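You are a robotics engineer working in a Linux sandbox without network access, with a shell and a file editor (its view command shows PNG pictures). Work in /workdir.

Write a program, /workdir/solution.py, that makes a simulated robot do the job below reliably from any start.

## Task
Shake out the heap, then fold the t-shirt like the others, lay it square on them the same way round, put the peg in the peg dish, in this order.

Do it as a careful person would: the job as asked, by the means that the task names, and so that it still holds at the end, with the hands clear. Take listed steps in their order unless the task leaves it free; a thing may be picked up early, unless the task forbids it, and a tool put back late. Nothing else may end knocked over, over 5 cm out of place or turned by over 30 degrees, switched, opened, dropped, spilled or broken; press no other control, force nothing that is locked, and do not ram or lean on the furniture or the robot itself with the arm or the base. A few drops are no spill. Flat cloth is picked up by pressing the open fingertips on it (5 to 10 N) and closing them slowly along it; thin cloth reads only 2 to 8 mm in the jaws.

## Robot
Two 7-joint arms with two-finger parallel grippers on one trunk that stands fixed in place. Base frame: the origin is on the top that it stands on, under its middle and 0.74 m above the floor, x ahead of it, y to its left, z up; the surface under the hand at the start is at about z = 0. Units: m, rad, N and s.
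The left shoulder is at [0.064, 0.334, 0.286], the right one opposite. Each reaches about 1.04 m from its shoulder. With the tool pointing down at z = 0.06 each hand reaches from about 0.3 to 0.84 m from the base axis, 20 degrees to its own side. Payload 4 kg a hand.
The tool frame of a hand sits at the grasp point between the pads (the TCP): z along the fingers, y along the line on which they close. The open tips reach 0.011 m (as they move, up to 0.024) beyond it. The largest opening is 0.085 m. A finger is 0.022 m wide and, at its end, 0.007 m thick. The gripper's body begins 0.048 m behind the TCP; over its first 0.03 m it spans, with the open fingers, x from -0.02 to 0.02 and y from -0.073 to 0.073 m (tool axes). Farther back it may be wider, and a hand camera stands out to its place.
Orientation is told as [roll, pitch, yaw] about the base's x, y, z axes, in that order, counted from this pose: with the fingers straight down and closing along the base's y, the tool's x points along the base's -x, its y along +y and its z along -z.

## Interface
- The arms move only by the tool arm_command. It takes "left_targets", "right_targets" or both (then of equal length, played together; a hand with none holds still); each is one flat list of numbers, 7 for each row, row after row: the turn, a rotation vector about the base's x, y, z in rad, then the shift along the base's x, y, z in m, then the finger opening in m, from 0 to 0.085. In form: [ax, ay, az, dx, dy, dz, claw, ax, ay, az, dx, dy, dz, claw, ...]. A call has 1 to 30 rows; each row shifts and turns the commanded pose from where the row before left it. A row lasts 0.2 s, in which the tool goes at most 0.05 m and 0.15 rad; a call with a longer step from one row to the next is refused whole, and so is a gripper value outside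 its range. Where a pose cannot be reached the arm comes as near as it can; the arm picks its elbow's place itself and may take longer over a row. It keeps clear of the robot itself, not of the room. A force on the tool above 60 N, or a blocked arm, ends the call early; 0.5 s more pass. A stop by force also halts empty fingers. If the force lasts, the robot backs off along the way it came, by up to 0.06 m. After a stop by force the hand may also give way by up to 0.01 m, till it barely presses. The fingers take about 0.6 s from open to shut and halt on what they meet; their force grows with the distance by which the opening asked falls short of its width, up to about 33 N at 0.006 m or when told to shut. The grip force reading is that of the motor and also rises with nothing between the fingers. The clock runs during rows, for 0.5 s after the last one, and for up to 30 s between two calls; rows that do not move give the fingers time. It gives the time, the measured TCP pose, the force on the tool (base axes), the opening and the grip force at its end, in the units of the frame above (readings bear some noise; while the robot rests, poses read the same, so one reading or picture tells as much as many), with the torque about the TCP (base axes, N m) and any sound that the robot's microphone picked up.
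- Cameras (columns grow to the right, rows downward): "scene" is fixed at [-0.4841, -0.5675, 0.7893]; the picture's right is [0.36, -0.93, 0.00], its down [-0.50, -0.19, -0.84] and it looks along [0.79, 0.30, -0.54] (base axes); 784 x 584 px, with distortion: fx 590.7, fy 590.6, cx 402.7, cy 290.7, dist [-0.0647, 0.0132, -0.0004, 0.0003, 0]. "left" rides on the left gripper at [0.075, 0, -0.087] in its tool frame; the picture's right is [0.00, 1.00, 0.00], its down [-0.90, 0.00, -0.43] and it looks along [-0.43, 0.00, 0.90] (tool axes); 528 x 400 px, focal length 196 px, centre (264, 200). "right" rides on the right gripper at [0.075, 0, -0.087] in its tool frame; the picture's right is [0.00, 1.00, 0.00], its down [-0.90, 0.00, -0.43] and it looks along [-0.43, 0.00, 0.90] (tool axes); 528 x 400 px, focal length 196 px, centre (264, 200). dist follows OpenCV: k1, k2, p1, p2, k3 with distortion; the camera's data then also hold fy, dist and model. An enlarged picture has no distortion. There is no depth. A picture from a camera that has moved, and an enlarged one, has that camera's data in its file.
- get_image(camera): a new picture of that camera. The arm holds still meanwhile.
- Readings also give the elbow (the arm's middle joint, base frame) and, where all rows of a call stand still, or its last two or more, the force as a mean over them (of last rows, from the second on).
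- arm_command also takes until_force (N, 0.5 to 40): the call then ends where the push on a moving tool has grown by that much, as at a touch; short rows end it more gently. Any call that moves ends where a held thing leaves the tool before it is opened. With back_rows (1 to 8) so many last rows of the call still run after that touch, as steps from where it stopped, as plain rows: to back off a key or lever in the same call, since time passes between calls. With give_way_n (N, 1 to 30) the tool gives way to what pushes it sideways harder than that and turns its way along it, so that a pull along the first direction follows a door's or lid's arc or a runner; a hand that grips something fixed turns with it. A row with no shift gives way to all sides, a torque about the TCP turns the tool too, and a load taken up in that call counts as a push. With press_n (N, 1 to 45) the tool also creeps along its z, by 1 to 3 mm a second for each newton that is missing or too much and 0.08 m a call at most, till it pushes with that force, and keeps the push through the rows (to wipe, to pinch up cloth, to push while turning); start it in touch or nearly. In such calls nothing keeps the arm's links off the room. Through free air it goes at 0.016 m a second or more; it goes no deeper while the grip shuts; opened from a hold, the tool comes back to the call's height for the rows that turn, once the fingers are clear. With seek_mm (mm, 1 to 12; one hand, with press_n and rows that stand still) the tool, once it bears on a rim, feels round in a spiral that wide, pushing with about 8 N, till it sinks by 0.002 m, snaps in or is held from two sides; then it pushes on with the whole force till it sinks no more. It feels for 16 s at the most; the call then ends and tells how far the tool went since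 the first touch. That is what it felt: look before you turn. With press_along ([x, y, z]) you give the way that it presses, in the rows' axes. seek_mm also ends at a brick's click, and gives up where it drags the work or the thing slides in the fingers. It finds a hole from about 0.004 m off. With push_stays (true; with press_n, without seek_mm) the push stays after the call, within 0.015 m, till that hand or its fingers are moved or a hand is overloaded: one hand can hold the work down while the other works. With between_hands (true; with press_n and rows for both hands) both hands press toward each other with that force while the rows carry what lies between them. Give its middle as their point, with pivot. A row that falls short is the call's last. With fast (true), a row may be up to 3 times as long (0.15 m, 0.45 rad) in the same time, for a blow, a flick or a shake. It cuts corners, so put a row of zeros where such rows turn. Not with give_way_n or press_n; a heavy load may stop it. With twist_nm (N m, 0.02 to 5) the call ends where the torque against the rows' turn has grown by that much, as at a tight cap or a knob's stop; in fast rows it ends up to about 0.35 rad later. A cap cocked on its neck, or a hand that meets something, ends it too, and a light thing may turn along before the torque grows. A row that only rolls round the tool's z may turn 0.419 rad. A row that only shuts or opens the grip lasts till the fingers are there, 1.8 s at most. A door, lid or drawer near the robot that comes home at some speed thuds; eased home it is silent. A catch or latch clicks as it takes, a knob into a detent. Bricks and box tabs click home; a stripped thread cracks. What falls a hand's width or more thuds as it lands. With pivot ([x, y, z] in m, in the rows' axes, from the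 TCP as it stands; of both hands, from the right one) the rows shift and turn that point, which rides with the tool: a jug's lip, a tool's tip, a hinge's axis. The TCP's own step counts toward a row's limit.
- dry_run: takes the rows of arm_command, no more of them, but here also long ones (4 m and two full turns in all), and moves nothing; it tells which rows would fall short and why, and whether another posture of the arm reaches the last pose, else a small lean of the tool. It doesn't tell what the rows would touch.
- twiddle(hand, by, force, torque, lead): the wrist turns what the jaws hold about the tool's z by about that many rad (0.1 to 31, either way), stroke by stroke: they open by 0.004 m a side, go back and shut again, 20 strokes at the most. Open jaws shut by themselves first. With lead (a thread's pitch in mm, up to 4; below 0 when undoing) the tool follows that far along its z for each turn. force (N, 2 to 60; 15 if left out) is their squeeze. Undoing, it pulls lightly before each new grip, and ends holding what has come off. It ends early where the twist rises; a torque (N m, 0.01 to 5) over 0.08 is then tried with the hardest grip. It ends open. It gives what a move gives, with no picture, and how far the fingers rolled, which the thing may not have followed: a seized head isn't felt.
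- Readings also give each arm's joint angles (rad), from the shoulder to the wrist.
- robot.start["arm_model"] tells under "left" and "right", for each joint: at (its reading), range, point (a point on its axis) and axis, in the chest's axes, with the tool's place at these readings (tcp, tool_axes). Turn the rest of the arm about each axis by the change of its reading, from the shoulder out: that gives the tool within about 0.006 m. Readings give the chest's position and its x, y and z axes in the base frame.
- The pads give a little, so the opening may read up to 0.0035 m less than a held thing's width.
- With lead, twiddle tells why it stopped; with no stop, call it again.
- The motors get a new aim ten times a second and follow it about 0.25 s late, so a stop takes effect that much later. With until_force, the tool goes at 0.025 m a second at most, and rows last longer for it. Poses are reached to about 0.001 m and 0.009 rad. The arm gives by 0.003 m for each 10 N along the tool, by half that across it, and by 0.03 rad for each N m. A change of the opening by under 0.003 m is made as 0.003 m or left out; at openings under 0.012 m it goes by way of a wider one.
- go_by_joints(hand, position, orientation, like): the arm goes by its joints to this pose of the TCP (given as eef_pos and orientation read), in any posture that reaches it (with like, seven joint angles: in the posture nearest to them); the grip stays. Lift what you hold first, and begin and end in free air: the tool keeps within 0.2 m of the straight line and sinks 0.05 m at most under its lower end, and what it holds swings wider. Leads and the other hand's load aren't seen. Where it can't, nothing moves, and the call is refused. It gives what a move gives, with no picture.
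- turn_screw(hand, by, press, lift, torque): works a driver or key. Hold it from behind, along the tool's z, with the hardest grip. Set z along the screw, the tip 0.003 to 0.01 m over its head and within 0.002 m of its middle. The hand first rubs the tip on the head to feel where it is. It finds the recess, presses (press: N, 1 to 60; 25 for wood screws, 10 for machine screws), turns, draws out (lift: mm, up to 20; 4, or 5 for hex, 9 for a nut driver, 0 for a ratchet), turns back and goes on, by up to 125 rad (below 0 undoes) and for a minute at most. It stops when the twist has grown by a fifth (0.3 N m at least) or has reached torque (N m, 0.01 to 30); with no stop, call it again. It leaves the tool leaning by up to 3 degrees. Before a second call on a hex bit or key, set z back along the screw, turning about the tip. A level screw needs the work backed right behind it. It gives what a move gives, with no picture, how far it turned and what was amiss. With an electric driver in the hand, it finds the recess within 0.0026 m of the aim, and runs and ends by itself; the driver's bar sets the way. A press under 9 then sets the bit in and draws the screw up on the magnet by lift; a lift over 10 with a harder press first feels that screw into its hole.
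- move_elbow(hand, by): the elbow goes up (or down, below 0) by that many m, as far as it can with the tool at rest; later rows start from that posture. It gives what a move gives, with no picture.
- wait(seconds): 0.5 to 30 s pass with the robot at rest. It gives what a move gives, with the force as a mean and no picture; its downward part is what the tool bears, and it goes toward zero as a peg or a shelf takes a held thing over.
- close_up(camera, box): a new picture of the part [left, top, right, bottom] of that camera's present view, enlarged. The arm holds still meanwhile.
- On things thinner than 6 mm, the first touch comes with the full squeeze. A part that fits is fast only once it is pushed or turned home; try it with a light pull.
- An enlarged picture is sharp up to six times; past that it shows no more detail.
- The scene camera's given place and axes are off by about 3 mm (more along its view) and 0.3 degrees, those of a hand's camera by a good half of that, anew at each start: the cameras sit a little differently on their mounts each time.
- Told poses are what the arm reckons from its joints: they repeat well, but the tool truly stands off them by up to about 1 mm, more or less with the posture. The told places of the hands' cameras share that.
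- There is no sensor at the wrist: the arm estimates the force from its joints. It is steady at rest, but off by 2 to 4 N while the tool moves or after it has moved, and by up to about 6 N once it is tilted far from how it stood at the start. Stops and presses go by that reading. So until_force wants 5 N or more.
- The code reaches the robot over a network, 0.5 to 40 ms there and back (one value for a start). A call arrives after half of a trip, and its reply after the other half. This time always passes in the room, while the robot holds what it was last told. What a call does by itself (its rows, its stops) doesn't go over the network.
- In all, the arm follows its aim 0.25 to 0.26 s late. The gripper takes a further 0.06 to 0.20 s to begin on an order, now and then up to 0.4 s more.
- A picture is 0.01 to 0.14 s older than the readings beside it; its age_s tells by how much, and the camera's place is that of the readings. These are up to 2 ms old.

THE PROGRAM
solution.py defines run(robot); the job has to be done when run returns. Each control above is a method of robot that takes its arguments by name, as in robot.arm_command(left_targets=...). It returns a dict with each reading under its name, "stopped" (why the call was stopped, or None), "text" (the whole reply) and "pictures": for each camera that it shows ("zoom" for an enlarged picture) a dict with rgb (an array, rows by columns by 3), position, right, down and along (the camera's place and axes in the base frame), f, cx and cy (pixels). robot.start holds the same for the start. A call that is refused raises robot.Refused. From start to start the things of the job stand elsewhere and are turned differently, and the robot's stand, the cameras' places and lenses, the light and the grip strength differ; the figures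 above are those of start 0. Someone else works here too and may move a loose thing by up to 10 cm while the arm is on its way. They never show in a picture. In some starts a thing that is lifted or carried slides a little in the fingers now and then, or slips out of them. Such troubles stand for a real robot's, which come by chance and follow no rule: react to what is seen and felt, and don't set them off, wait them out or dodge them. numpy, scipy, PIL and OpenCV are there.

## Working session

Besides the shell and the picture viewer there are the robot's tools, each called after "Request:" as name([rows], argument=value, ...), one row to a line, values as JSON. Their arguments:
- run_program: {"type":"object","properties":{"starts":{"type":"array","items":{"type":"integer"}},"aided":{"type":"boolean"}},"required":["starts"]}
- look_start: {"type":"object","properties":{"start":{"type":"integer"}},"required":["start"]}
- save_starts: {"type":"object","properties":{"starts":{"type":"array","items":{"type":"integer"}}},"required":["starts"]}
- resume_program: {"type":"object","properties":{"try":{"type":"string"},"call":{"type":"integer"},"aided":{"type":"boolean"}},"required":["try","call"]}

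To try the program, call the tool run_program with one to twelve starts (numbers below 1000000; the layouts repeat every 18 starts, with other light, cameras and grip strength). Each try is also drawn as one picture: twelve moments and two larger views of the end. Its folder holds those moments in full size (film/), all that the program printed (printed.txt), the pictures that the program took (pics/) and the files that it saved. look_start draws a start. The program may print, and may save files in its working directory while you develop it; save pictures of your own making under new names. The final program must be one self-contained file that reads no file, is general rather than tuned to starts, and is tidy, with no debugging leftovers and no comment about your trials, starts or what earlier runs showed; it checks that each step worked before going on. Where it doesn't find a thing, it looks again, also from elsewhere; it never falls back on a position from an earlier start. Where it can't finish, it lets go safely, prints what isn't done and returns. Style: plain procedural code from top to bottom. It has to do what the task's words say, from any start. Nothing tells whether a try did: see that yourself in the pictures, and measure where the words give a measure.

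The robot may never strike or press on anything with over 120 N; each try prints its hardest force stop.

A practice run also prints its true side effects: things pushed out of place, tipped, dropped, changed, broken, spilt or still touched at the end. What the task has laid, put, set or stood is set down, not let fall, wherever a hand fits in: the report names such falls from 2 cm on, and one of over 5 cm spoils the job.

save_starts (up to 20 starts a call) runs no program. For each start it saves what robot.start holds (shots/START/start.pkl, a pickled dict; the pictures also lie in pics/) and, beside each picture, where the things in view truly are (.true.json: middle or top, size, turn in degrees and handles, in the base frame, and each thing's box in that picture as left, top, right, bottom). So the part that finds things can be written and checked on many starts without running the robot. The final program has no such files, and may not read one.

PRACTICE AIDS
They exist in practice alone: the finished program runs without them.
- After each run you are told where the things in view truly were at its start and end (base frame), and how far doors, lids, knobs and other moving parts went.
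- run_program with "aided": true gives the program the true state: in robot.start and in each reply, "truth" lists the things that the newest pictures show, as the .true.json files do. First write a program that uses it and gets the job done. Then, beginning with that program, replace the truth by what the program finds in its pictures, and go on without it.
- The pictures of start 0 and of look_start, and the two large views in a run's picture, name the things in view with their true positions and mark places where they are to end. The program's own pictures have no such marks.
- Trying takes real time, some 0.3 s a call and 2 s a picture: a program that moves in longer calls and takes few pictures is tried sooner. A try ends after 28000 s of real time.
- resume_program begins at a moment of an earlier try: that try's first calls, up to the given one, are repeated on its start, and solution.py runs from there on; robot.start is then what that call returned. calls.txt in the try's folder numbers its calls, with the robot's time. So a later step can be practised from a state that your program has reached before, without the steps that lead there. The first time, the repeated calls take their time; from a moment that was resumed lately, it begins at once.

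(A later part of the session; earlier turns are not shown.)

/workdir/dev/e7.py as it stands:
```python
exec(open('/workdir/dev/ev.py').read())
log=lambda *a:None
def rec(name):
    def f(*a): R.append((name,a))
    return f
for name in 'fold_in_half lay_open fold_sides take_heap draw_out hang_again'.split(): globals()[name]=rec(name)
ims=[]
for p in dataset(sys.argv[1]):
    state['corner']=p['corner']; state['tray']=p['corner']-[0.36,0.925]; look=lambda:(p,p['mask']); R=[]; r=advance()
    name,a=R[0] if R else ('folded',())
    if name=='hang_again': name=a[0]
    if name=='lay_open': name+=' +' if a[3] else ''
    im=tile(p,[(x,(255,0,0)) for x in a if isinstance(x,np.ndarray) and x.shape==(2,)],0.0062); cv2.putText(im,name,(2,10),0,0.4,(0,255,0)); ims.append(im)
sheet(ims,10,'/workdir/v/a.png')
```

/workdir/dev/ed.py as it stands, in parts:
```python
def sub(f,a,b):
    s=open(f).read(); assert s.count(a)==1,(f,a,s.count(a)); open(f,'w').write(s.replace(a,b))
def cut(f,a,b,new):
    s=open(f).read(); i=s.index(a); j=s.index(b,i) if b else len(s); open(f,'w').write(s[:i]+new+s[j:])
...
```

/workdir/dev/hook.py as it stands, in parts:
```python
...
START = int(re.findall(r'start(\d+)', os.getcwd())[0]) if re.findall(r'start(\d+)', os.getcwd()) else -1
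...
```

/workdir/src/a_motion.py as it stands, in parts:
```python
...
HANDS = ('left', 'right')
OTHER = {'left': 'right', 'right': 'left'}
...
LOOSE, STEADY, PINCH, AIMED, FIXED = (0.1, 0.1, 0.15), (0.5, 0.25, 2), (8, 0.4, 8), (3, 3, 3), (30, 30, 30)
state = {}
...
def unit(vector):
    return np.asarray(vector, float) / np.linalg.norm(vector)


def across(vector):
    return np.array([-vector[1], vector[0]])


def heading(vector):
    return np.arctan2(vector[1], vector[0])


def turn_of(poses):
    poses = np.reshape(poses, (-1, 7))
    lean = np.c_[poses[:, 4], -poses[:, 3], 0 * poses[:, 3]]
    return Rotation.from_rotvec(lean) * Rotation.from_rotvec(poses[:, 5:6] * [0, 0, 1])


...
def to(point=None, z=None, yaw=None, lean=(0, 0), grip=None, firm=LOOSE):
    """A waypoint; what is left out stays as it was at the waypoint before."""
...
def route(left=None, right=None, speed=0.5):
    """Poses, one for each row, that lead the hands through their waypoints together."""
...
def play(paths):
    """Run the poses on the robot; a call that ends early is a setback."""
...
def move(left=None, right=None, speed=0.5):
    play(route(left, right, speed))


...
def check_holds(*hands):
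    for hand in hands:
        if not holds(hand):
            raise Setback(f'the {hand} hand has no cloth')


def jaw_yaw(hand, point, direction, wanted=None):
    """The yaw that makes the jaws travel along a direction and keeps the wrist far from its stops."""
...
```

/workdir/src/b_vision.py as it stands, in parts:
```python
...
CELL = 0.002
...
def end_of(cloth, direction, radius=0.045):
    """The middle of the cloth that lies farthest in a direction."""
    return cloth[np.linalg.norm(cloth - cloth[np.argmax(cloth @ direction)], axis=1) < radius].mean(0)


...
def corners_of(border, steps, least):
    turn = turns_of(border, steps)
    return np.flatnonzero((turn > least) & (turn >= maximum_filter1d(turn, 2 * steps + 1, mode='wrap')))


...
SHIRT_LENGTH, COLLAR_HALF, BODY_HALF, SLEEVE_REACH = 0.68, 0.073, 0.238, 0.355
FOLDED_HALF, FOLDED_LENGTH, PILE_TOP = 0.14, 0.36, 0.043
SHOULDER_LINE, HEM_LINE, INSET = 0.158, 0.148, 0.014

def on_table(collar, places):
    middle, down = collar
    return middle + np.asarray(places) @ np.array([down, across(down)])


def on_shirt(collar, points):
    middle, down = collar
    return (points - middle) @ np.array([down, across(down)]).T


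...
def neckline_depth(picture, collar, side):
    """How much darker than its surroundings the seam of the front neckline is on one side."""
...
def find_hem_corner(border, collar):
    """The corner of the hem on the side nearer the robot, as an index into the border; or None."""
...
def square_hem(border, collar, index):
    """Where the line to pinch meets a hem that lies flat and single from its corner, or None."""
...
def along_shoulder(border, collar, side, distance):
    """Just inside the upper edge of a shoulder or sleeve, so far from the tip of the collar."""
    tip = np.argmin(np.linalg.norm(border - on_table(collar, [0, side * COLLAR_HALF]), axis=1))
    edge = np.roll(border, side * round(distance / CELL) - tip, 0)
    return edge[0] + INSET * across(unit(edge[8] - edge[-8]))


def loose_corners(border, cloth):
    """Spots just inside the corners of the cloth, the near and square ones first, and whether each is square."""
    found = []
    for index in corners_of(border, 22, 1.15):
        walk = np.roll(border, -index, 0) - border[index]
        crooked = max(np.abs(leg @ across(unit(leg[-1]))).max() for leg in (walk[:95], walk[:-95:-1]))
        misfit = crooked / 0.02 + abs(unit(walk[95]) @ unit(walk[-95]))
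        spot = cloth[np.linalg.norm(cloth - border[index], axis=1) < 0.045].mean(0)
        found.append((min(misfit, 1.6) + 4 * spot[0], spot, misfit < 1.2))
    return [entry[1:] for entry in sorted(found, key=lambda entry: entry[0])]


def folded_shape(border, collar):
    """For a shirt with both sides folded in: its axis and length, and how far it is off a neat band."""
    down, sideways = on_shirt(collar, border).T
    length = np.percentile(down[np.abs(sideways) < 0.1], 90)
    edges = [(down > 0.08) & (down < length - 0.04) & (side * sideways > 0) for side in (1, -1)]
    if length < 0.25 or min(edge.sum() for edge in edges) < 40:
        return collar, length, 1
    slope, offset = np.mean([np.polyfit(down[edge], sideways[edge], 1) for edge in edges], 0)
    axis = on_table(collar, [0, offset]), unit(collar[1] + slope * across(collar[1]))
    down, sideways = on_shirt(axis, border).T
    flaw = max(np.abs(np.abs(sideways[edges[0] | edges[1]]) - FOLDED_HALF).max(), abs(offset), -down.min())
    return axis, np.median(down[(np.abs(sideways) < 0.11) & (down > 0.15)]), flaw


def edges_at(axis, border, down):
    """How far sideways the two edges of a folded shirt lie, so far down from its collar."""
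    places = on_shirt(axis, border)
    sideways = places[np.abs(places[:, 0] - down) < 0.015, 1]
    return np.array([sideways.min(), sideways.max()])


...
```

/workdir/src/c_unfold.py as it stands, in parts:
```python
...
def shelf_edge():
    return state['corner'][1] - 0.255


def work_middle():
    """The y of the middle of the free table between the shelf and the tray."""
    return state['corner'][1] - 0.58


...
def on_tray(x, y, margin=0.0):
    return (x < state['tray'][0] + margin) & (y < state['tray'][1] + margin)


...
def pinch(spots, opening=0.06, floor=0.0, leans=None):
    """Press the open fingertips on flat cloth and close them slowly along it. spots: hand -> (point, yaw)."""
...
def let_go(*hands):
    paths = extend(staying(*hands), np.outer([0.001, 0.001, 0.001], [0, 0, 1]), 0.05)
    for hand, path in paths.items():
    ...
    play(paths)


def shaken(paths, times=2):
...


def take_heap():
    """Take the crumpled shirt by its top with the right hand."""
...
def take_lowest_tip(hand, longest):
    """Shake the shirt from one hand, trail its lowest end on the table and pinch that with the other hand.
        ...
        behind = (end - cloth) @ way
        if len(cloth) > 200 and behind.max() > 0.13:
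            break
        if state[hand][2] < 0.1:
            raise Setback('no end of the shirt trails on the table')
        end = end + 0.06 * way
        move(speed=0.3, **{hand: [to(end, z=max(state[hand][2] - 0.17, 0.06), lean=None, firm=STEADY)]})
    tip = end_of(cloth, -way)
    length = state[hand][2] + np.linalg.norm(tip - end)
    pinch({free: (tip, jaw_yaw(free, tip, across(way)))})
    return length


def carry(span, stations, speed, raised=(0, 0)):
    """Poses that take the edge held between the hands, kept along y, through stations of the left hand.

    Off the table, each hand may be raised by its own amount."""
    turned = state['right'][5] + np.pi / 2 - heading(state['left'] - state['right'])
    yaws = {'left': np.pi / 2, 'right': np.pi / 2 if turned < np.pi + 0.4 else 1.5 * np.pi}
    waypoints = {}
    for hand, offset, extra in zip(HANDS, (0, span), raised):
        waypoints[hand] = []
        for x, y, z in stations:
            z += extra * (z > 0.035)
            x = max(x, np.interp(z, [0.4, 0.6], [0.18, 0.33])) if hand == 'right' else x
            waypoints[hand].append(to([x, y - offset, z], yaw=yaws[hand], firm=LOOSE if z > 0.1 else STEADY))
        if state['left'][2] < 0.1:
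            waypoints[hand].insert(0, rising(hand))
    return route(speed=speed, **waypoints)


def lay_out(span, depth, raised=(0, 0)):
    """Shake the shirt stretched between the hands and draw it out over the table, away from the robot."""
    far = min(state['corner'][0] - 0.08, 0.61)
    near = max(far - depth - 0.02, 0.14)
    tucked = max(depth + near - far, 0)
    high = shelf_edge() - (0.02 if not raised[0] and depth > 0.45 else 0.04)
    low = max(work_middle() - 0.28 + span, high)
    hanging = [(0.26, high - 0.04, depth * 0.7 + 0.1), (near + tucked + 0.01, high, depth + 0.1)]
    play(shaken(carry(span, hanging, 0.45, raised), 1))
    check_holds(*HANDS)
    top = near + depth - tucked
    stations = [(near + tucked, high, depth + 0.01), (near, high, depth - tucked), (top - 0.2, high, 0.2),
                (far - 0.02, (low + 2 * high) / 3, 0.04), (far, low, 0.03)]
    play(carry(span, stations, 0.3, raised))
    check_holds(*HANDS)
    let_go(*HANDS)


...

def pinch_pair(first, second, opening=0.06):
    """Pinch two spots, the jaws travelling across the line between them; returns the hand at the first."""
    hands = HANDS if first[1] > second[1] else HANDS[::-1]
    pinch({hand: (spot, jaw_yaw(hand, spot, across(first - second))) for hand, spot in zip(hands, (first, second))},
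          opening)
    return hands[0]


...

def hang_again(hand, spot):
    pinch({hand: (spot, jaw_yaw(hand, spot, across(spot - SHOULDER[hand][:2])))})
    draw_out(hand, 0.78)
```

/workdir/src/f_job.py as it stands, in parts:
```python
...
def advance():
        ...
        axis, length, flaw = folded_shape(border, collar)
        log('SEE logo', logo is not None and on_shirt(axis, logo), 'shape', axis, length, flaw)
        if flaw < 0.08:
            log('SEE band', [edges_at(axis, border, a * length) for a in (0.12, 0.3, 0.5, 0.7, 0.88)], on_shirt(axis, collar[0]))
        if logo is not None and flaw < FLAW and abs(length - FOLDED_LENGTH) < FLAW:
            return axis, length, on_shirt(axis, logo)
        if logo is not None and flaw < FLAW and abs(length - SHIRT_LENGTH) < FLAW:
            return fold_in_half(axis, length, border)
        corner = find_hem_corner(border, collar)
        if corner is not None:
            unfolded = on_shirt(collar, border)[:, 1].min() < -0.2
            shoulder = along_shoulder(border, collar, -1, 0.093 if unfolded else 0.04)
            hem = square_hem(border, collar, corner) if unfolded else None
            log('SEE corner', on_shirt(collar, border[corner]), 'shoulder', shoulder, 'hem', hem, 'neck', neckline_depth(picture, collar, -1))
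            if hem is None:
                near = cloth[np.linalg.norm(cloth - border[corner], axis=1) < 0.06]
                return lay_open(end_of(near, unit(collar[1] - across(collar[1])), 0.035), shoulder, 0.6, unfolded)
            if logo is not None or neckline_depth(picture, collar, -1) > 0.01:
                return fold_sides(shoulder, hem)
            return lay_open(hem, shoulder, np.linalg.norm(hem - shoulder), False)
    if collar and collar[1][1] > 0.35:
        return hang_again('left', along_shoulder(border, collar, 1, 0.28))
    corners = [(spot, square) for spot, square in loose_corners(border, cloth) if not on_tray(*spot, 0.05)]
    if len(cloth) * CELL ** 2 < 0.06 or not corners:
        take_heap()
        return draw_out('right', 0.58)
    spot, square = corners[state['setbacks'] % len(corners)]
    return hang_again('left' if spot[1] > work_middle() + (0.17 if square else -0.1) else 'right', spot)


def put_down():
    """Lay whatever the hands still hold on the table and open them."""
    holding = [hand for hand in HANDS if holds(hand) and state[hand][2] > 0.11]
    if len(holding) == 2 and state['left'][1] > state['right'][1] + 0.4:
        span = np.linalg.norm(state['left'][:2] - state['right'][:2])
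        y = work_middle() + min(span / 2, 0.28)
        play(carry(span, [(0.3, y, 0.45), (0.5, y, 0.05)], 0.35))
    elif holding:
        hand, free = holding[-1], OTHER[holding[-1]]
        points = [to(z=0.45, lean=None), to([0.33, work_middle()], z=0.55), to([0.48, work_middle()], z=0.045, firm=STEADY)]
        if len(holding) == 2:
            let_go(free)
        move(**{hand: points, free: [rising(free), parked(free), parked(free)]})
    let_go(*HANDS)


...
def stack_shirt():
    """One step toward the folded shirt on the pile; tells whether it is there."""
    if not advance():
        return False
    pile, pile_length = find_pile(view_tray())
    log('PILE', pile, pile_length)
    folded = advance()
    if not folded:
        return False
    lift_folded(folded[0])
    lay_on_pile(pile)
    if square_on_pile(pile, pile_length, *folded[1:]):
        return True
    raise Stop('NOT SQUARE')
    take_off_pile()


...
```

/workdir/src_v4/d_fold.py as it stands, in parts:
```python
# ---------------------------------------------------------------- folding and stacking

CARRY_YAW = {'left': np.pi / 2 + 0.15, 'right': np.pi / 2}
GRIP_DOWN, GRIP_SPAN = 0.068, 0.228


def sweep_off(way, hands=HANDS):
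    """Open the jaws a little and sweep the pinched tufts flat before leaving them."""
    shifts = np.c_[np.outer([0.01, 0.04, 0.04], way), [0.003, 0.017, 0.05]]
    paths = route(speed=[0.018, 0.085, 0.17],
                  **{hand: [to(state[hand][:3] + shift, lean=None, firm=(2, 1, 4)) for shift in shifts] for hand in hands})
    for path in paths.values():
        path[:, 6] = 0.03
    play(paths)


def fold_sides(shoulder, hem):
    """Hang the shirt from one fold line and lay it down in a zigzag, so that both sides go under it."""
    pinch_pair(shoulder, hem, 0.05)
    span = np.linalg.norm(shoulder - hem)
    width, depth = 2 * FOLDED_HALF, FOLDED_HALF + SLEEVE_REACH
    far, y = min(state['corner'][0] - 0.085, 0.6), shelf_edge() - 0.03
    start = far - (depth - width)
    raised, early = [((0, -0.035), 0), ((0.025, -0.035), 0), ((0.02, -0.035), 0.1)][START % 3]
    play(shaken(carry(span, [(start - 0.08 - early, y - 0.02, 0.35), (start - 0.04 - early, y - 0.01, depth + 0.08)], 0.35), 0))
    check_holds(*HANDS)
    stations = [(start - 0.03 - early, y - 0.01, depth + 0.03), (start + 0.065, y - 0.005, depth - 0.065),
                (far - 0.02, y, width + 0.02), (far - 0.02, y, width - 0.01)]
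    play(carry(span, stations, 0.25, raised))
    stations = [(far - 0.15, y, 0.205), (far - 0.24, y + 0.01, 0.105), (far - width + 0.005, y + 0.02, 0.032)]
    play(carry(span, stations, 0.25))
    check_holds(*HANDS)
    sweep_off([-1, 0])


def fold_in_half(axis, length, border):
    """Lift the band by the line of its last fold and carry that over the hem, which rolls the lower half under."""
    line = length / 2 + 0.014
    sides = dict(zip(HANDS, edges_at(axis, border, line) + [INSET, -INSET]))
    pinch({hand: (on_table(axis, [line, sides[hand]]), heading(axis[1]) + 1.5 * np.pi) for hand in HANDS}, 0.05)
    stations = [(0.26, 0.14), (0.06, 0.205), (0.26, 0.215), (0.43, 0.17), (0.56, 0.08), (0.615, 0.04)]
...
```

```bash
cd /workdir && cp -r src src_v5 && cat dev/ed.py && python - <<'E'
exec(open('dev/ed.py').read())
sub(B,"SHOULDER_LINE, HEM_LINE, INSET = 0.158, 0.148, 0.014","HEM_LINE, INSET = 0.148, 0.014")
cut(B,"def loose_corners","def folded_shape",'''def loose_corners(border, cloth):
    """Spots just inside the corners of the cloth; the near and square ones, likely of the hem, come first."""
    found = []
    for index in corners_of(border, 22, 1.0):
        walk = np.roll(border, -index, 0) - border[index]
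        crooked = max(np.abs(leg @ across(unit(leg[-1]))).max() for leg in (walk[:95], walk[:-95:-1]))
        misfit = crooked / 0.02 + abs(unit(walk[95]) @ unit(walk[-95]))
        spot = cloth[np.linalg.norm(cloth - border[index], axis=1) < 0.045].mean(0)
        found.append((min(misfit, 1.6) + 4 * spot[0], spot))
    return [spot for _, spot in sorted(found, key=lambda entry: entry[0])]


''')
sub(C,"length = state[hand][2] + np.linalg.norm(tip - end)","length = 0.73 * state[hand][2] + np.linalg.norm(tip - end)")
cut(C,"def lay_out","def pinch_pair",'''def lay_out(span, depth, spare=0.0):
    """Shake the shirt stretched between the hands and draw it out over the table, away from the robot.

    A spare width of cloth next to the hands is folded back on top; what still does not fit is tucked under in front."""
    far = min(state['corner'][0] - 0.08, 0.61)
    near = max(far + spare - depth - 0.02, 0.14)
    tucked = max(depth + near - far - spare, 0)
    high = shelf_edge() - 0.03
    low = max(work_middle() - (0.28 if span < 0.65 else 0.31) + span, high)
    hanging = [(0.26, high - 0.04, depth * 0.7 + 0.1), (near + tucked + 0.01, high, depth + 0.1)]
    play(shaken(carry(span, hanging, 0.45), 2 if spare else 1))
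    check_holds(*HANDS)
    top = near + depth - tucked
    stations = [(near + tucked, high, depth + 0.01), (near, high, depth - tucked), (top - 0.25, high, 0.25),
                (far - 0.02, (2 * low + high) / 3, 0.04 + spare), (far - spare, low, 0.03)]
    play(carry(span, stations, 0.3))
    check_holds(*HANDS)
    let_go(*HANDS)


def draw_out(hand, longest):
    """Change hands to the lowest tip till the grips lie far apart, then lay the shirt out between them."""
    for attempt in range(4):
        length = take_lowest_tip(hand, longest)
        if longest > 0.7 and length > 0.57:
            break
        let_go(hand)
        hand, longest = OTHER[hand], 0.78
    log('SEE length', length)
    lay_out(min(length + 0.01, 0.77), 0.45)


''')
cut(C,"def pinch_pair","def hang_again",'''def pinch_pair(left, right, opening=0.06):
    """Pinch a spot with each hand, the jaws travelling across the line between them."""
    pinch({hand: (spot, jaw_yaw(hand, spot, across(left - right))) for hand, spot in zip(HANDS, (left, right))}, opening)


def lay_open(shoulder, hem, span, beyond=0.0):
    """Lift the shirt by a line along one side, so far beyond the fold line, and lay it out again, which turns it over."""
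    pinch_pair(shoulder, hem)
    lay_out(span, FOLDED_HALF + beyond + SLEEVE_REACH, beyond)


''')
sub(C,"""def carry(span, stations, speed, raised=(0, 0)):""","""def carry(span, stations, speed, raised=(0, 0)):""")
open(D,'w').write('''# ---------------------------------------------------------------- folding and stacking

FOLD_SPAN = 0.63
GRIP_DOWN, GRIP_SPAN, CARRY_SPAN = 0.085, 0.22, 0.208
CARRY_YAW = {'left': 0, 'right': np.pi}


def sweep_off(**ways):
    """Open the jaws a little and sweep the pinched tufts flat before leaving them."""
    shifts = {hand: np.c_[np.outer([0.01, 0.04, 0.04], way), [0.003, 0.017, 0.05]] for hand, way in ways.items()}
    paths = route(speed=[0.018, 0.085, 0.17], **{
        hand: [to(state[hand][:3] + shift, lean=None, firm=(2, 1, 4)) for shift in shifts[hand]] for hand in ways})
    for path in paths.values():
        path[:, 6] = 0.03
    play(paths)


def fold_sides(shoulder, hem):
    """Hang the shirt from one fold line and lay it down in a zigzag, so that both sides go under it."""
    pinch_pair(shoulder, hem, 0.05)
    width, depth = 2 * FOLDED_HALF, FOLDED_HALF + SLEEVE_REACH
    far, y = min(state['corner'][0] - 0.085, 0.6), shelf_edge() - 0.025
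    start = far - (depth - width)
    raised = [(0.02, 0), (0.03, -0.015), (0.015, -0.015)][START % 3]
    stations = [(start - 0.08, y - 0.025, 0.35), (start - 0.04, y - 0.01, depth + 0.08)]
    play(shaken(carry(FOLD_SPAN, stations, 0.35), 0))
    check_holds(*HANDS)
    stations = [(start - 0.03, y - 0.01, depth + 0.03), (start + 0.065, y - 0.005, depth - 0.065),
                (far - 0.02, y, width + 0.02), (far - 0.02, y, width - 0.01)]
    play(carry(FOLD_SPAN, stations, 0.25, raised))
    stations = [(far - 0.15, y, 0.19), (far - 0.23, y + 0.01, 0.09), (far - width + 0.005, y + 0.02, 0.032)]
    play(carry(FOLD_SPAN, stations, 0.25))
    check_holds(*HANDS)
    sweep_off(left=[-1, 0], right=[-1, 0])


def fold_in_half(axis, length, border):
    """Lift the band by the line of its last fold and carry that over the hem, which rolls the lower half under."""
    line = length / 2 + 0.016
    sides = dict(zip(HANDS, edges_at(axis, border, line) + [INSET, -INSET]))
    pinch({hand: (on_table(axis, [line, sides[hand]]), heading(axis[1]) + 1.5 * np.pi) for hand in HANDS}, 0.05)
    stations = [(0.26, 0.14), (0.05, 0.205), (0.05, 0.206), (0.26, 0.22), (0.43, 0.175), (0.56, 0.085), (0.64, 0.04)]
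    move(speed=0.3, **{hand: [to(on_table(axis, [down, sides[hand]]), z=z, firm=(0.6, 1, 4)) for down, z in stations]
                       for hand in HANDS})
    check_holds(*HANDS)
    sweep_off(left=axis[1], right=axis[1])


def by_fingertips(paths):
    """Shift poses so that the pinched cloth, not the TCP, follows them where the hands lean."""
    return {hand: path + np.c_[turn_of(path).apply([0, 0, 0.024]) - [0, 0, 0.024], np.zeros((len(path), 4))]
            for hand, path in paths.items()}


def abreast(stations, speed, leans, firm=(1, 1, 2)):
    """Poses that take the line between the hands through stations: its middle and the way that it faces."""
    return by_fingertips(route(speed=speed, **{
        hand: [to([x - side * np.sin(angle), y + side * np.cos(angle), z],
                  yaw=angle + CARRY_YAW[hand], lean=lean, firm=firm) for x, y, z, angle in stations]
        for hand, side, lean in zip(HANDS, (CARRY_SPAN / 2, -CARRY_SPAN / 2), leans)}))


def lift_folded(axis):
    """Take the folded shirt by its shoulders and the hem under them, and turn it to face the robot.

    The jaws close across the shirt: the ridges that they raise keep the collar from drooping."""
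    facing = heading(-axis[1])
    spots = {hand: (on_table(axis, [GRIP_DOWN, side * GRIP_SPAN / 2]), facing + CARRY_YAW[hand])
             for hand, side in zip(HANDS, (-1, 1))}
    pinch(spots, 0.055, 0.002, leans={'left': (0.06, -0.3), 'right': (0, 0)})
    x, y = on_table(axis, [GRIP_DOWN, 0])
    stations = [(x, y - 0.04, 0.16, facing), (x - 0.01, y - 0.12, 0.3, 1.2), (0.42, y - 0.2, 0.38, 0.6)]
    play(abreast(stations, 0.3, [(0.3, -0.2), (0.1, 0)]))
    check_holds(*HANDS)


def lay_on_pile(pile, front):
    """Swing the hanging shirt back over the pile, let it down there and draw it forward to its place."""
    facing = heading(-pile[1])
    rear = pile[0][0] - np.interp(pile[0][1], [-0.65, -0.57], [0.09, 0.15])

    def stations(places):
        return [(*on_table(pile, [down, 0]), z, facing) for down, z in places]

    leans = [(-0.3, -1.15), (0, -0.1)]
    play(abreast([(0.36, pile[0][1] + 0.14, 0.38, 0)] + stations([(rear - 0.16, 0.38), (rear, 0.38)]), 0.3, leans))
    check_holds(*HANDS)
    places = [(rear - 0.16, 0.38), (rear - 0.16, 0.38), (rear, 0.38), (rear, 0.33), (rear - 0.02, 0.22), (rear - 0.045, 0.16)]
    play(abreast(stations(places), [0.4, 1, 0.4, 1, 1, 1], [state[hand][3:5] for hand in HANDS], (0.5, 1, 2)))
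    play(abreast(stations([(front + GRIP_DOWN, PILE_TOP + 0.042)]), 0.15, [(0.07, -0.45), (0, 0)]))
    sweep_off(left=-across(pile[1]), right=across(pile[1]))


def drag_on_pile(point, shift):
    """Pinch the edge of the shirt that lies on the pile and draw the shirt along by it."""
    way = unit(shift)
    pinch({'right': (point, jaw_yaw('right', point, way, 2.2))}, 0.05, PILE_TOP + 0.002)
    move(right=[to(z=state['right'][2] + 0.008, lean=None, firm=PINCH), to(point + shift, lean=None, firm=(2, 1, 4))], speed=0.1)
    sweep_off(right=way)
''')
cut(F,"        corner = find_hem_corner(border, collar)\n","def put_down",'''        corner = find_hem_corner(border, collar)
        if corner is not None:
            near = cloth[np.linalg.norm(cloth - border[corner], axis=1) < 0.06]
            tip = end_of(near, unit(collar[1] - across(collar[1])), 0.035)
            if on_shirt(collar, border)[:, 1].min() > -0.2:
                return lay_open(along_shoulder(border, collar, -1, 0.06), tip, FOLD_SPAN)
            shoulder, hem = along_shoulder(border, collar, -1, 0.093), square_hem(border, collar, corner)
            log('SEE corner', on_shirt(collar, border[corner]), 'shoulder', shoulder, 'hem', hem, 'neck', neckline_depth(picture, collar, -1))
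            if hem is None:
                return lay_open(along_shoulder(border, collar, -1, 0.175), tip, 0.595, BODY_HALF - FOLDED_HALF - 0.015)
            if logo is not None or neckline_depth(picture, collar, -1) > 0.003:
                return fold_sides(shoulder, hem)
            return lay_open(shoulder, hem, FOLD_SPAN)
    if collar:
        return hang_again('left', min((along_shoulder(border, collar, side, 0.16) for side in (1, -1)), key=lambda spot: spot[0]))
    corners = [spot for spot in loose_corners(border, cloth) if not on_tray(*spot, 0.05)]
    if len(cloth) * CELL ** 2 < 0.06 or not corners:
        take_heap()
        return draw_out('right', 0.58)
    spot = corners[state['setbacks'] % len(corners)]
    return hang_again('left' if spot[1] > work_middle() + 0.2 else 'right', spot)


''')
sub(F,"    lay_on_pile(pile)\n","    lay_on_pile(pile, (pile_length - folded[1]) / 2)\n")
E
sed -i "s/if name=='lay_open': name+=' +' if a\[3\] else ''/if name=='lay_open': name+=' +' if len(a)>3 else ''/" dev/e7.py; python dev/e7.py '027*'
```

```text
def sub(f,a,b):
    s=open(f).read(); assert s.count(a)==1,(f,a,s.count(a)); open(f,'w').write(s.replace(a,b))
def cut(f,a,b,new):
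    s=open(f).read(); i=s.index(a); j=s.index(b,i) if b else len(s); open(f,'w').write(s[:i]+new+s[j:])
A,B,C,D,F=['/workdir/src/'+x for x in ('a_motion.py','b_vision.py','c_unfold.py','d_fold.py','f_job.py')]
```

View /workdir/v/a.png

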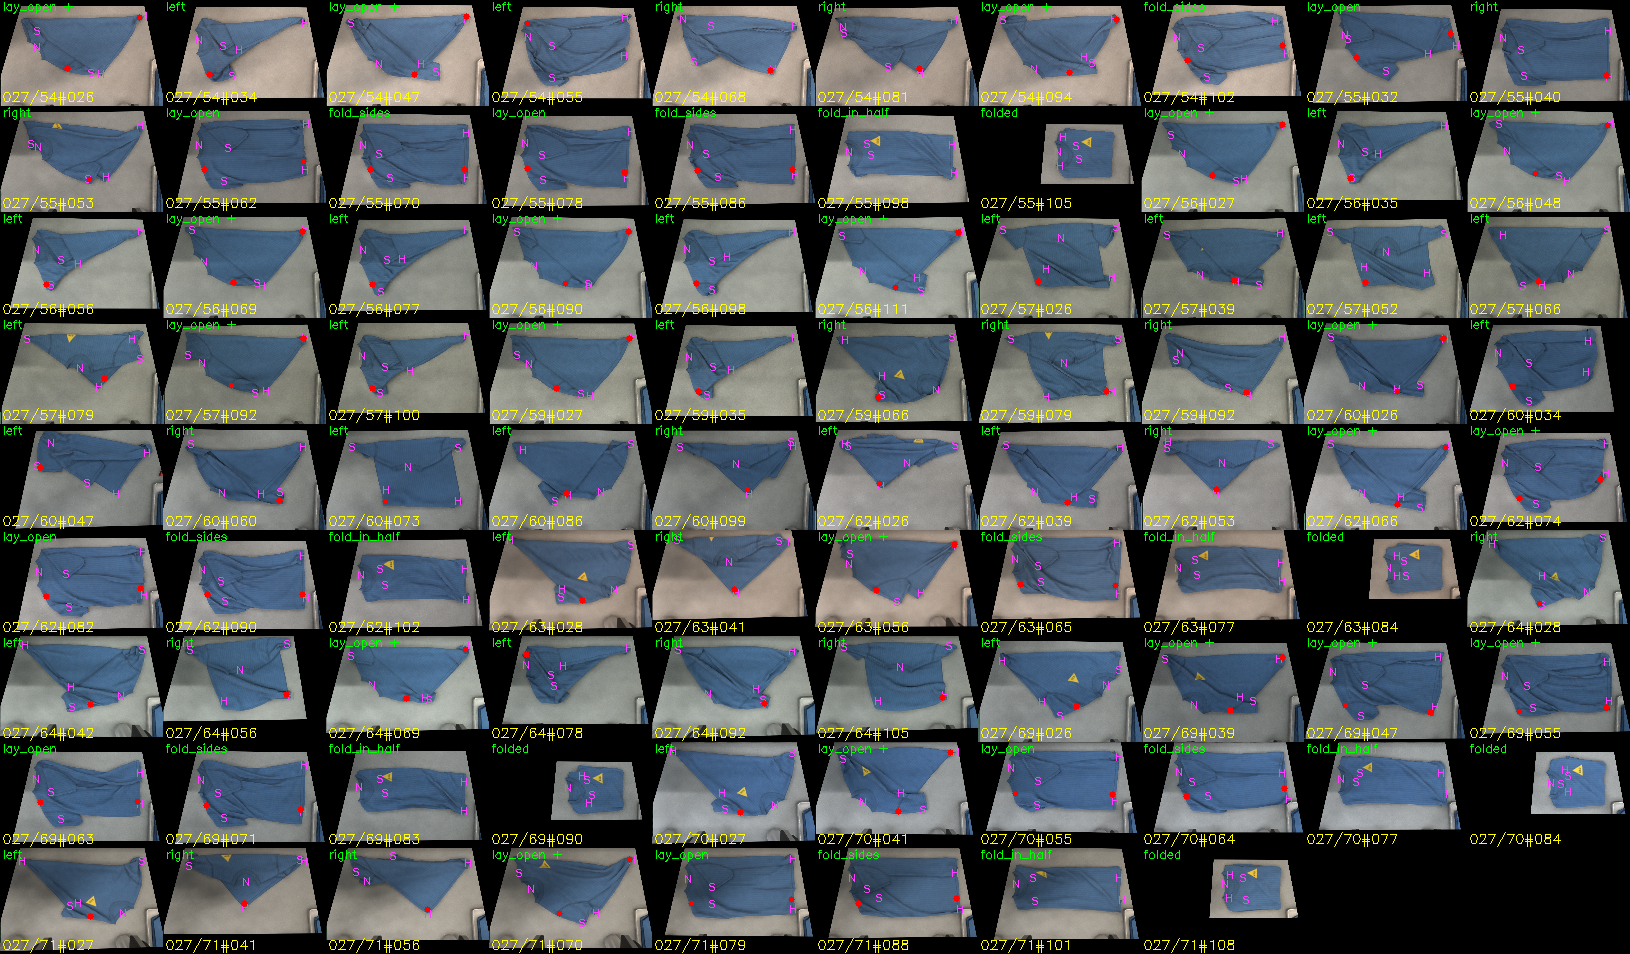

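```bash
cd /workdir; ls; wc -l src/*; cat src/a_motion.py
```

```text
dev
mk.sh
pics
runs
shots
solution.py
src
src_v1
src_v2
src_v3
src_v4
src_v5
start0
v
  297 src/a_motion.py
  291 src/b_vision.py
  219 src/c_unfold.py
   99 src/d_fold.py
  201 src/f_job.py
 1107 total
import cv2
import numpy as np
from scipy.ndimage import gaussian_filter1d, maximum_filter1d
from scipy.optimize import least_squares
from scipy.spatial.transform import Rotation

HANDS = ('left', 'right')
OTHER = {'left': 'right', 'right': 'left'}
SHOULDER = {'left': np.array([0.06, 0.33, 0.286]), 'right': np.array([0.06, -0.33, 0.286])}
LINKS = (0, 0, 0.4208, 0, 0.3143, 0, 0.3095)
JOINT_LIMITS = np.array([3.05, 2.2, 3.05, 2.53, 3.05, 2.04, 3.05])
ARM_RADII = np.array([0.06, 0.065, 0.07, 0.07, 0.07, 0.06] + [0.047] * 7 + [0.03, 0.02, 0.02, 0.012])
POSTS = np.concatenate([np.linspace([0, 0, 0.03], [-0.19, 0, 0.95], 10)]
                       + [np.linspace(top * [1, 1, 0.1], top, 4) for top in SHOULDER.values()])
OPEN = 0.085
ELBOW_ASIDE = {'left': -0.06, 'right': 0}

# How firmly a waypoint keeps its lean along and across the jaws' travel, and its yaw.
LOOSE, STEADY, PINCH, AIMED, FIXED = (0.1, 0.1, 0.15), (0.5, 0.25, 2), (8, 0.4, 8), (3, 3, 3), (30, 30, 30)

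state = {}


class Setback(Exception):
    """A step did not work out; the job goes on from a fresh look."""


# ---------------------------------------------------------------- arms
# A pose is [x, y, z, lean x, lean y, yaw, opening]: the hand is yawed, then its tip is leaned toward (lean x, lean y).

def unit(vector):
    return np.asarray(vector, float) / np.linalg.norm(vector)


def across(vector):
    return np.array([-vector[1], vector[0]])


def heading(vector):
    return np.arctan2(vector[1], vector[0])


def turn_of(poses):
    poses = np.reshape(poses, (-1, 7))
    lean = np.c_[poses[:, 4], -poses[:, 3], 0 * poses[:, 3]]
    return Rotation.from_rotvec(lean) * Rotation.from_rotvec(poses[:, 5:6] * [0, 0, 1])


def take_reading(reply):
    state['reply'] = reply
    for hand in HANDS:
        turn = Rotation.from_euler('xyz', reply[hand + '_orientation'])
        tip = turn.apply([0, 0, -1])
        lean = tip[:2] / np.sinc(np.arccos(np.clip(-tip[2], -1, 1)) / np.pi)
        yaw = (Rotation.from_rotvec([lean[1], -lean[0], 0]).inv() * turn).as_rotvec()[2]
        yaw += 2 * np.pi * np.round((state[hand][5] - yaw) / (2 * np.pi))
        state[hand] = np.r_[reply[hand + '_eef_pos'], lean, yaw, state[hand][6]]


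def arm_frames(hand, joints):
    """Joint points, joint axes, tool point and tool axes for a batch of joint angles."""
    side = 1 if hand == 'left' else -1
    x, y, z = np.eye(3)[:, None] + np.zeros((len(joints), 3))
    point = SHOULDER[hand] + 0 * x
    signs = np.array([-side, 1, side, 1, side, 1, side])
    cos, sin = np.cos(joints * signs).T[..., None], np.sin(joints * signs).T[..., None]
    points, axes = [], []
    for i in range(7):
        points.append(point)
        if i % 2:
            axes.append(y)
            x, z = cos[i] * x - sin[i] * z, cos[i] * z + sin[i] * x
        else:
            axes.append(signs[i] * z)
            x, y = cos[i] * x + sin[i] * y, cos[i] * y - sin[i] * x
            point = point + LINKS[i] * z
    return np.stack(points, 1), np.stack(axes, 1), point, np.stack([-x, -y, z], 2)


def arm_spheres(hand, joints, opening):
    points, _, tcp, tool = arm_frames(hand, joints)
    shoulder, elbow, wrist = points[:, 1], points[:, 3], points[:, 5]
    spheres = [shoulder + (elbow - shoulder) * k for k in (0.3, 0.48, 0.6, 0.72, 0.85, 1)]
    spheres += [elbow + (wrist - elbow) * k for k in (0.25, 0.5, 0.75, 1)]
    spheres += [tcp + tool @ np.array(k) for k in ([0, 0, -0.24], [0, 0, -0.17], [0, 0, -0.1], [0.08, 0, -0.1])]
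    spheres += [tcp - 0.055 * tool[..., 2] + k * (0.025 + 0.35 * opening[:, None]) * tool[..., 1] for k in (-1, 1)]
    return np.stack(spheres + [tcp], 1)


def follow(hand, paths):
    """Joint angles with which the arm follows each of a batch of pose paths, moving its joints least."""
    goals = turn_of(paths).as_matrix().reshape(paths.shape[:2] + (3, 3)) * [-1, 1, -1]
    joints = np.tile(state['reply'][hand + '_joint angles'], (len(paths), 1))
    offset = arm_frames(hand, joints[:1])[2] - state[hand][:3]
    course = []
    for k in list(range(paths.shape[1])) + [-1]:
        points, axes, tcp, tool = arm_frames(hand, joints)
        spin = goals[:, k] @ tool.transpose(0, 2, 1)
        spin = spin[:, [2, 0, 1], [1, 2, 0]] - spin[:, [1, 2, 0], [2, 0, 1]]
        error = np.concatenate([paths[:, k, :3] + offset - tcp, 0.15 * spin], 1)
        jacobian = np.concatenate([np.cross(axes, tcp[:, None] - points), 0.3 * axes], 2)
        normal = jacobian.transpose(0, 2, 1) @ jacobian + 3e-4 * np.eye(6)
        joints = joints + (jacobian @ np.linalg.solve(normal, error[..., None]))[..., 0]
        course.append(joints)
    return np.stack(course[:-2] + course[-1:], 1)


def room_clearance(spheres):
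    """Gap between each sphere of an arm and the shelf, the neighbouring bench, the walls and the table."""
    wall, edge = state['corner']
    gaps = [wall + np.interp(spheres[..., 2], [0.05, 0.4], [0.012, -0.02]) - spheres[..., 0],
            spheres[..., 1] - edge + 1.36, spheres[..., 2] + 0.03]
    for low, high in (([wall - 0.365, edge - 0.255, 0.36], [2, 2, 0.38]), ([wall - 0.35, edge - 0.24, 0.38], [2, 2, 0.47]),
                      ([wall - 0.15, edge - 0.24, 0.27], [2, 2, 0.36]), ([wall - 0.5, edge + 0.02, 0], [2, 2, 0.2])):
        outside = np.maximum(low - spheres, spheres - high)
        gaps.append(np.linalg.norm(np.maximum(outside, 0), axis=-1) + np.minimum(outside.max(-1), 0))
    return np.min(gaps, 0) - ARM_RADII


def nearest(spheres, others):
    squares = np.square(others).sum(-1)[:, None] - 2 * spheres @ others.transpose(0, 2, 1)
    return np.sqrt(squares.min(-1) + np.square(spheres).sum(-1) + 1e-9)


def wrists_of(hand, poses):
    """Where the wrist stands from its shoulder."""
    return poses[..., :3] + LINKS[6] * turn_of(poses).apply([0, 0, 1]).reshape(poses.shape[:-1] + (3,)) - SHOULDER[hand]


def strain(hand, paths, others):
    """Residuals that grow where paths come near limits, singular postures, the room or the other arm."""
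    joints = follow(hand, paths)
    count, steps = joints.shape[:2]
    spheres = arm_spheres(hand, joints.reshape(-1, 7), paths[..., 6].ravel()).reshape(count, steps, -1, 3)
    wrist = wrists_of(hand, paths)
    span = np.linalg.norm(wrist, axis=-1)
    arm_gap = nearest(spheres, others) - ARM_RADII
    post_gap = (nearest(spheres, POSTS[None]) - ARM_RADII)[..., 4:]
    excess = [40 * (span - 0.715), 40 * (0.27 - span), 4 * (np.abs(joints) - JOINT_LIMITS + 0.15),
              1.0 * (0.45 - joints[..., 5]), 3 * (0.18 - np.linalg.norm(wrist[..., :2], axis=-1)),
              2 * (np.linalg.norm(paths[..., 3:5], axis=-1) - 1.6), 30 * (0.035 - room_clearance(spheres)),
              30 * (0.09 - arm_gap), 30 * (0.08 - post_gap)]
    motion = np.diff(joints, axis=1, prepend=np.tile(state['reply'][hand + '_joint angles'], (count, 1, 1)))
    outward = wrist[:, -1, :2] / np.linalg.norm(wrist[:, -1, :2], axis=1, keepdims=True)
    elbow = spheres[:, -1, 5, :2] - SHOULDER[hand][:2]
    posture = [2.5 * (outward[:, 0] * elbow[:, 1] - outward[:, 1] * elbow[:, 0] - ELBOW_ASIDE[hand])]
    parts = [np.maximum(part, 0) for part in excess] + [0.8 * motion] + posture
    return np.concatenate([part.reshape(count, -1) for part in parts], 1), spheres


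def plan(hand, knots, firmness, samples, others):
    """Choose lean and yaw at the knots, as near the wanted ones as the arm and the room allow."""
    places = np.concatenate([k + np.arange(1, n + 1) / n for k, n in enumerate(samples)])
    blend = np.maximum(1 - np.abs(places[:, None] - np.arange(len(knots))), 0)
    cos, sin = np.cos(knots[1:, 5]), np.sin(knots[1:, 5])

    def changed(changes):
        trial = np.tile(knots, (len(changes), 1, 1))
        trial[:, 1:, 3:6] += changes.reshape(len(changes), -1, 3)
        return trial

    def residuals(changes):
        x, y, yaw = changes.reshape(len(changes), -1, 3).transpose(2, 0, 1)
        wanted = np.stack([cos * y - sin * x, cos * x + sin * y, yaw], -1) * firmness
        return np.c_[strain(hand, blend @ changed(changes), others)[0], wanted.reshape(len(changes), -1)]

    def slopes(change):
        values = residuals(change + np.r_[np.zeros((1, len(change))), 0.01 * np.eye(len(change))])
        return (values[1:] - values[0]).T / 0.01

    share = np.where(firmness[:, 1] < 1, np.clip(0.35 + 1.3 * (knots[1:, 2] - 0.3), 0.35, 1), 0)
    leans = [(0, 0, 0)] + [(r * np.cos(a), r * np.sin(a), 0) for r in (0.7, 1.3) for a in np.arange(10) * np.pi / 5]
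    outward = (knots[1:, :3] - SHOULDER[hand]) * [1, 1, 0]
    reaching = np.arange(0, 1.5, 0.05)[:, None, None] * outward / np.linalg.norm(outward, axis=1, keepdims=True)
    spans = np.linalg.norm(wrists_of(hand, changed(reaching)[:, 1:]), axis=-1)
    reaching = reaching[np.argmin(np.maximum(spans, 0.7), axis=0), np.arange(len(outward))]
    guesses = np.array([(np.outer(share, lean) + reaching).ravel() for lean in leans])
    guess = guesses[np.argmin(np.square(residuals(guesses)).sum(1))]
    best = least_squares(lambda change: residuals(change[None])[0], guess, slopes, max_nfev=14, ftol=0.01).x
    knots = changed(best[None])[0]
    return knots, strain(hand, (blend @ knots)[None], others)[1][0]


def to(point=None, z=None, yaw=None, lean=(0, 0), grip=None, firm=LOOSE):
    """A waypoint; what is left out stays as it was at the waypoint before."""
    pose = np.full(7, np.nan)
    if point is not None:
        pose[:len(point)] = point
    for index, value in ((2, z), (slice(3, 5), lean), (5, yaw), (6, grip)):
        if value is not None:
            pose[index] = value
    return pose, firm


def route(left=None, right=None, speed=0.5):
    """Poses, one for each row, that lead the hands through their waypoints together."""
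    wishes = {hand: points for hand, points in (('right', right), ('left', left)) if points}
    knots = {}
    for hand, points in wishes.items():
        knots[hand] = [state[hand]]
        for pose, _ in points:
            knots[hand].append(np.where(np.isnan(pose), knots[hand][-1], pose))
        knots[hand] = np.array(knots[hand])

    def longest(columns):
        return np.max([np.linalg.norm(np.diff(k[:, columns], axis=0), axis=1) for k in knots.values()], 0)

    samples = np.ceil(np.maximum(longest(slice(0, 3)) / 0.06, longest(slice(5, 6)) / 0.3) + 1.01).astype(int)
    bodies = {hand: arm_spheres(hand, np.array([state['reply'][hand + '_joint angles']]), state[hand][6:])
              for hand in HANDS}
    order = list(wishes)
    if len(order) == 2:
        bodies['left'] = bodies['left'] * 0 + SHOULDER['left']
        order.append('right')
    wanted = dict(knots)
    for step, hand in enumerate(order):
        if step == 2 and (nearest(bodies['left'], bodies['right']) - ARM_RADII).min() > 0.085:
            break
        firmness = np.array([firm for _, firm in wishes[hand]], float)
        knots[hand], bodies[hand] = plan(hand, wanted[hand], firmness, samples, bodies[OTHER[hand]])
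    for hand in wishes:
        if room_clearance(bodies[hand]).min() < min(0.003, room_clearance(bodies[hand][0]).min() - 0.003):
            raise Setback(f'the {hand} arm has no clear way')
    gaps = np.linalg.norm(bodies['left'][:, :, None] - bodies['right'][:, None], axis=-1) - ARM_RADII - ARM_RADII[:, None]
    if gaps.min() < min(0.005, gaps[0].min() - 0.003):
        raise Setback('the arms would meet')
    counts = np.maximum(longest(slice(0, 3)) / (0.2 * np.array(speed)), longest(slice(3, 6)) / 0.3)
    counts = np.maximum(np.ceil(counts - 0.05), 1).astype(int)
    return {hand: np.concatenate([np.linspace(k[i], k[i + 1], n + 1)[1:] for i, n in enumerate(counts)])
            for hand, k in knots.items()}


def extend(paths, shifts, grips=None):
    """Append rows that shift all the hands alike and may change their opening."""
    longer = {}
    for hand, path in paths.items():
        rows = np.tile(path[-1], (len(shifts), 1))
        rows[:, :3] += np.cumsum(shifts, axis=0)
        if grips is not None:
            rows[:, 6] = grips
        longer[hand] = np.r_[path, rows]
    return longer


def staying(*hands):
    return {hand: state[hand][None] for hand in hands}


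def play(paths):
    """Run the poses on the robot; a call that ends early is a setback."""
    length = len(next(iter(paths.values())))
    for first in range(0, length, 30):
        targets, goals = {}, {}
        for hand, path in paths.items():
            poses = np.r_[[path[first - 1] if first else state[hand]], path[first:first + 30]]
            turns = (turn_of(poses[1:]) * turn_of(poses[:-1]).inv()).as_rotvec()
            targets[hand + '_targets'] = np.c_[turns, np.diff(poses[:, :3], axis=0), poses[1:, 6]].ravel().tolist()
            goals[hand] = poses[-1]
        reply = state['robot'].arm_command(fast=True, **targets)
        state.update(goals)
        take_reading(reply)
        if reply['stopped']:
            raise Setback(reply['stopped'])
        if any(np.linalg.norm(state[hand][:3] - goal[:3]) > 0.025 for hand, goal in goals.items()):
            raise Setback('a hand fell short')


def move(left=None, right=None, speed=0.5):
    play(route(left, right, speed))


def take_posture(hand, waypoint, like):
    """Go to a waypoint by the joints, so that the elbow ends on a chosen side."""
    pose = waypoint[0]
    state[hand][5] = pose[5]
    angles = turn_of(pose)[0].as_euler('xyz').tolist()
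    take_reading(state['robot'].go_by_joints(hand=hand, position=pose[:3].tolist(), orientation=angles, like=like))


def holds(hand):
    return state[hand][6] == 0 and state['reply'][hand + '_grip_width'] > 0.0007


def check_holds(*hands):
    for hand in hands:
        if not holds(hand):
            raise Setback(f'the {hand} hand has no cloth')


def jaw_yaw(hand, point, direction, wanted=None):
    """The yaw that makes the jaws travel along a direction and keeps the wrist far from its stops."""
    if wanted is None:
        wanted = heading(np.asarray(point)[:2] - SHOULDER[hand][:2]) + np.pi - 0.5 * (hand == 'left')
    yaw = heading(direction) + np.pi / 2
    return yaw + np.pi * np.round((wanted - yaw) / np.pi)
```

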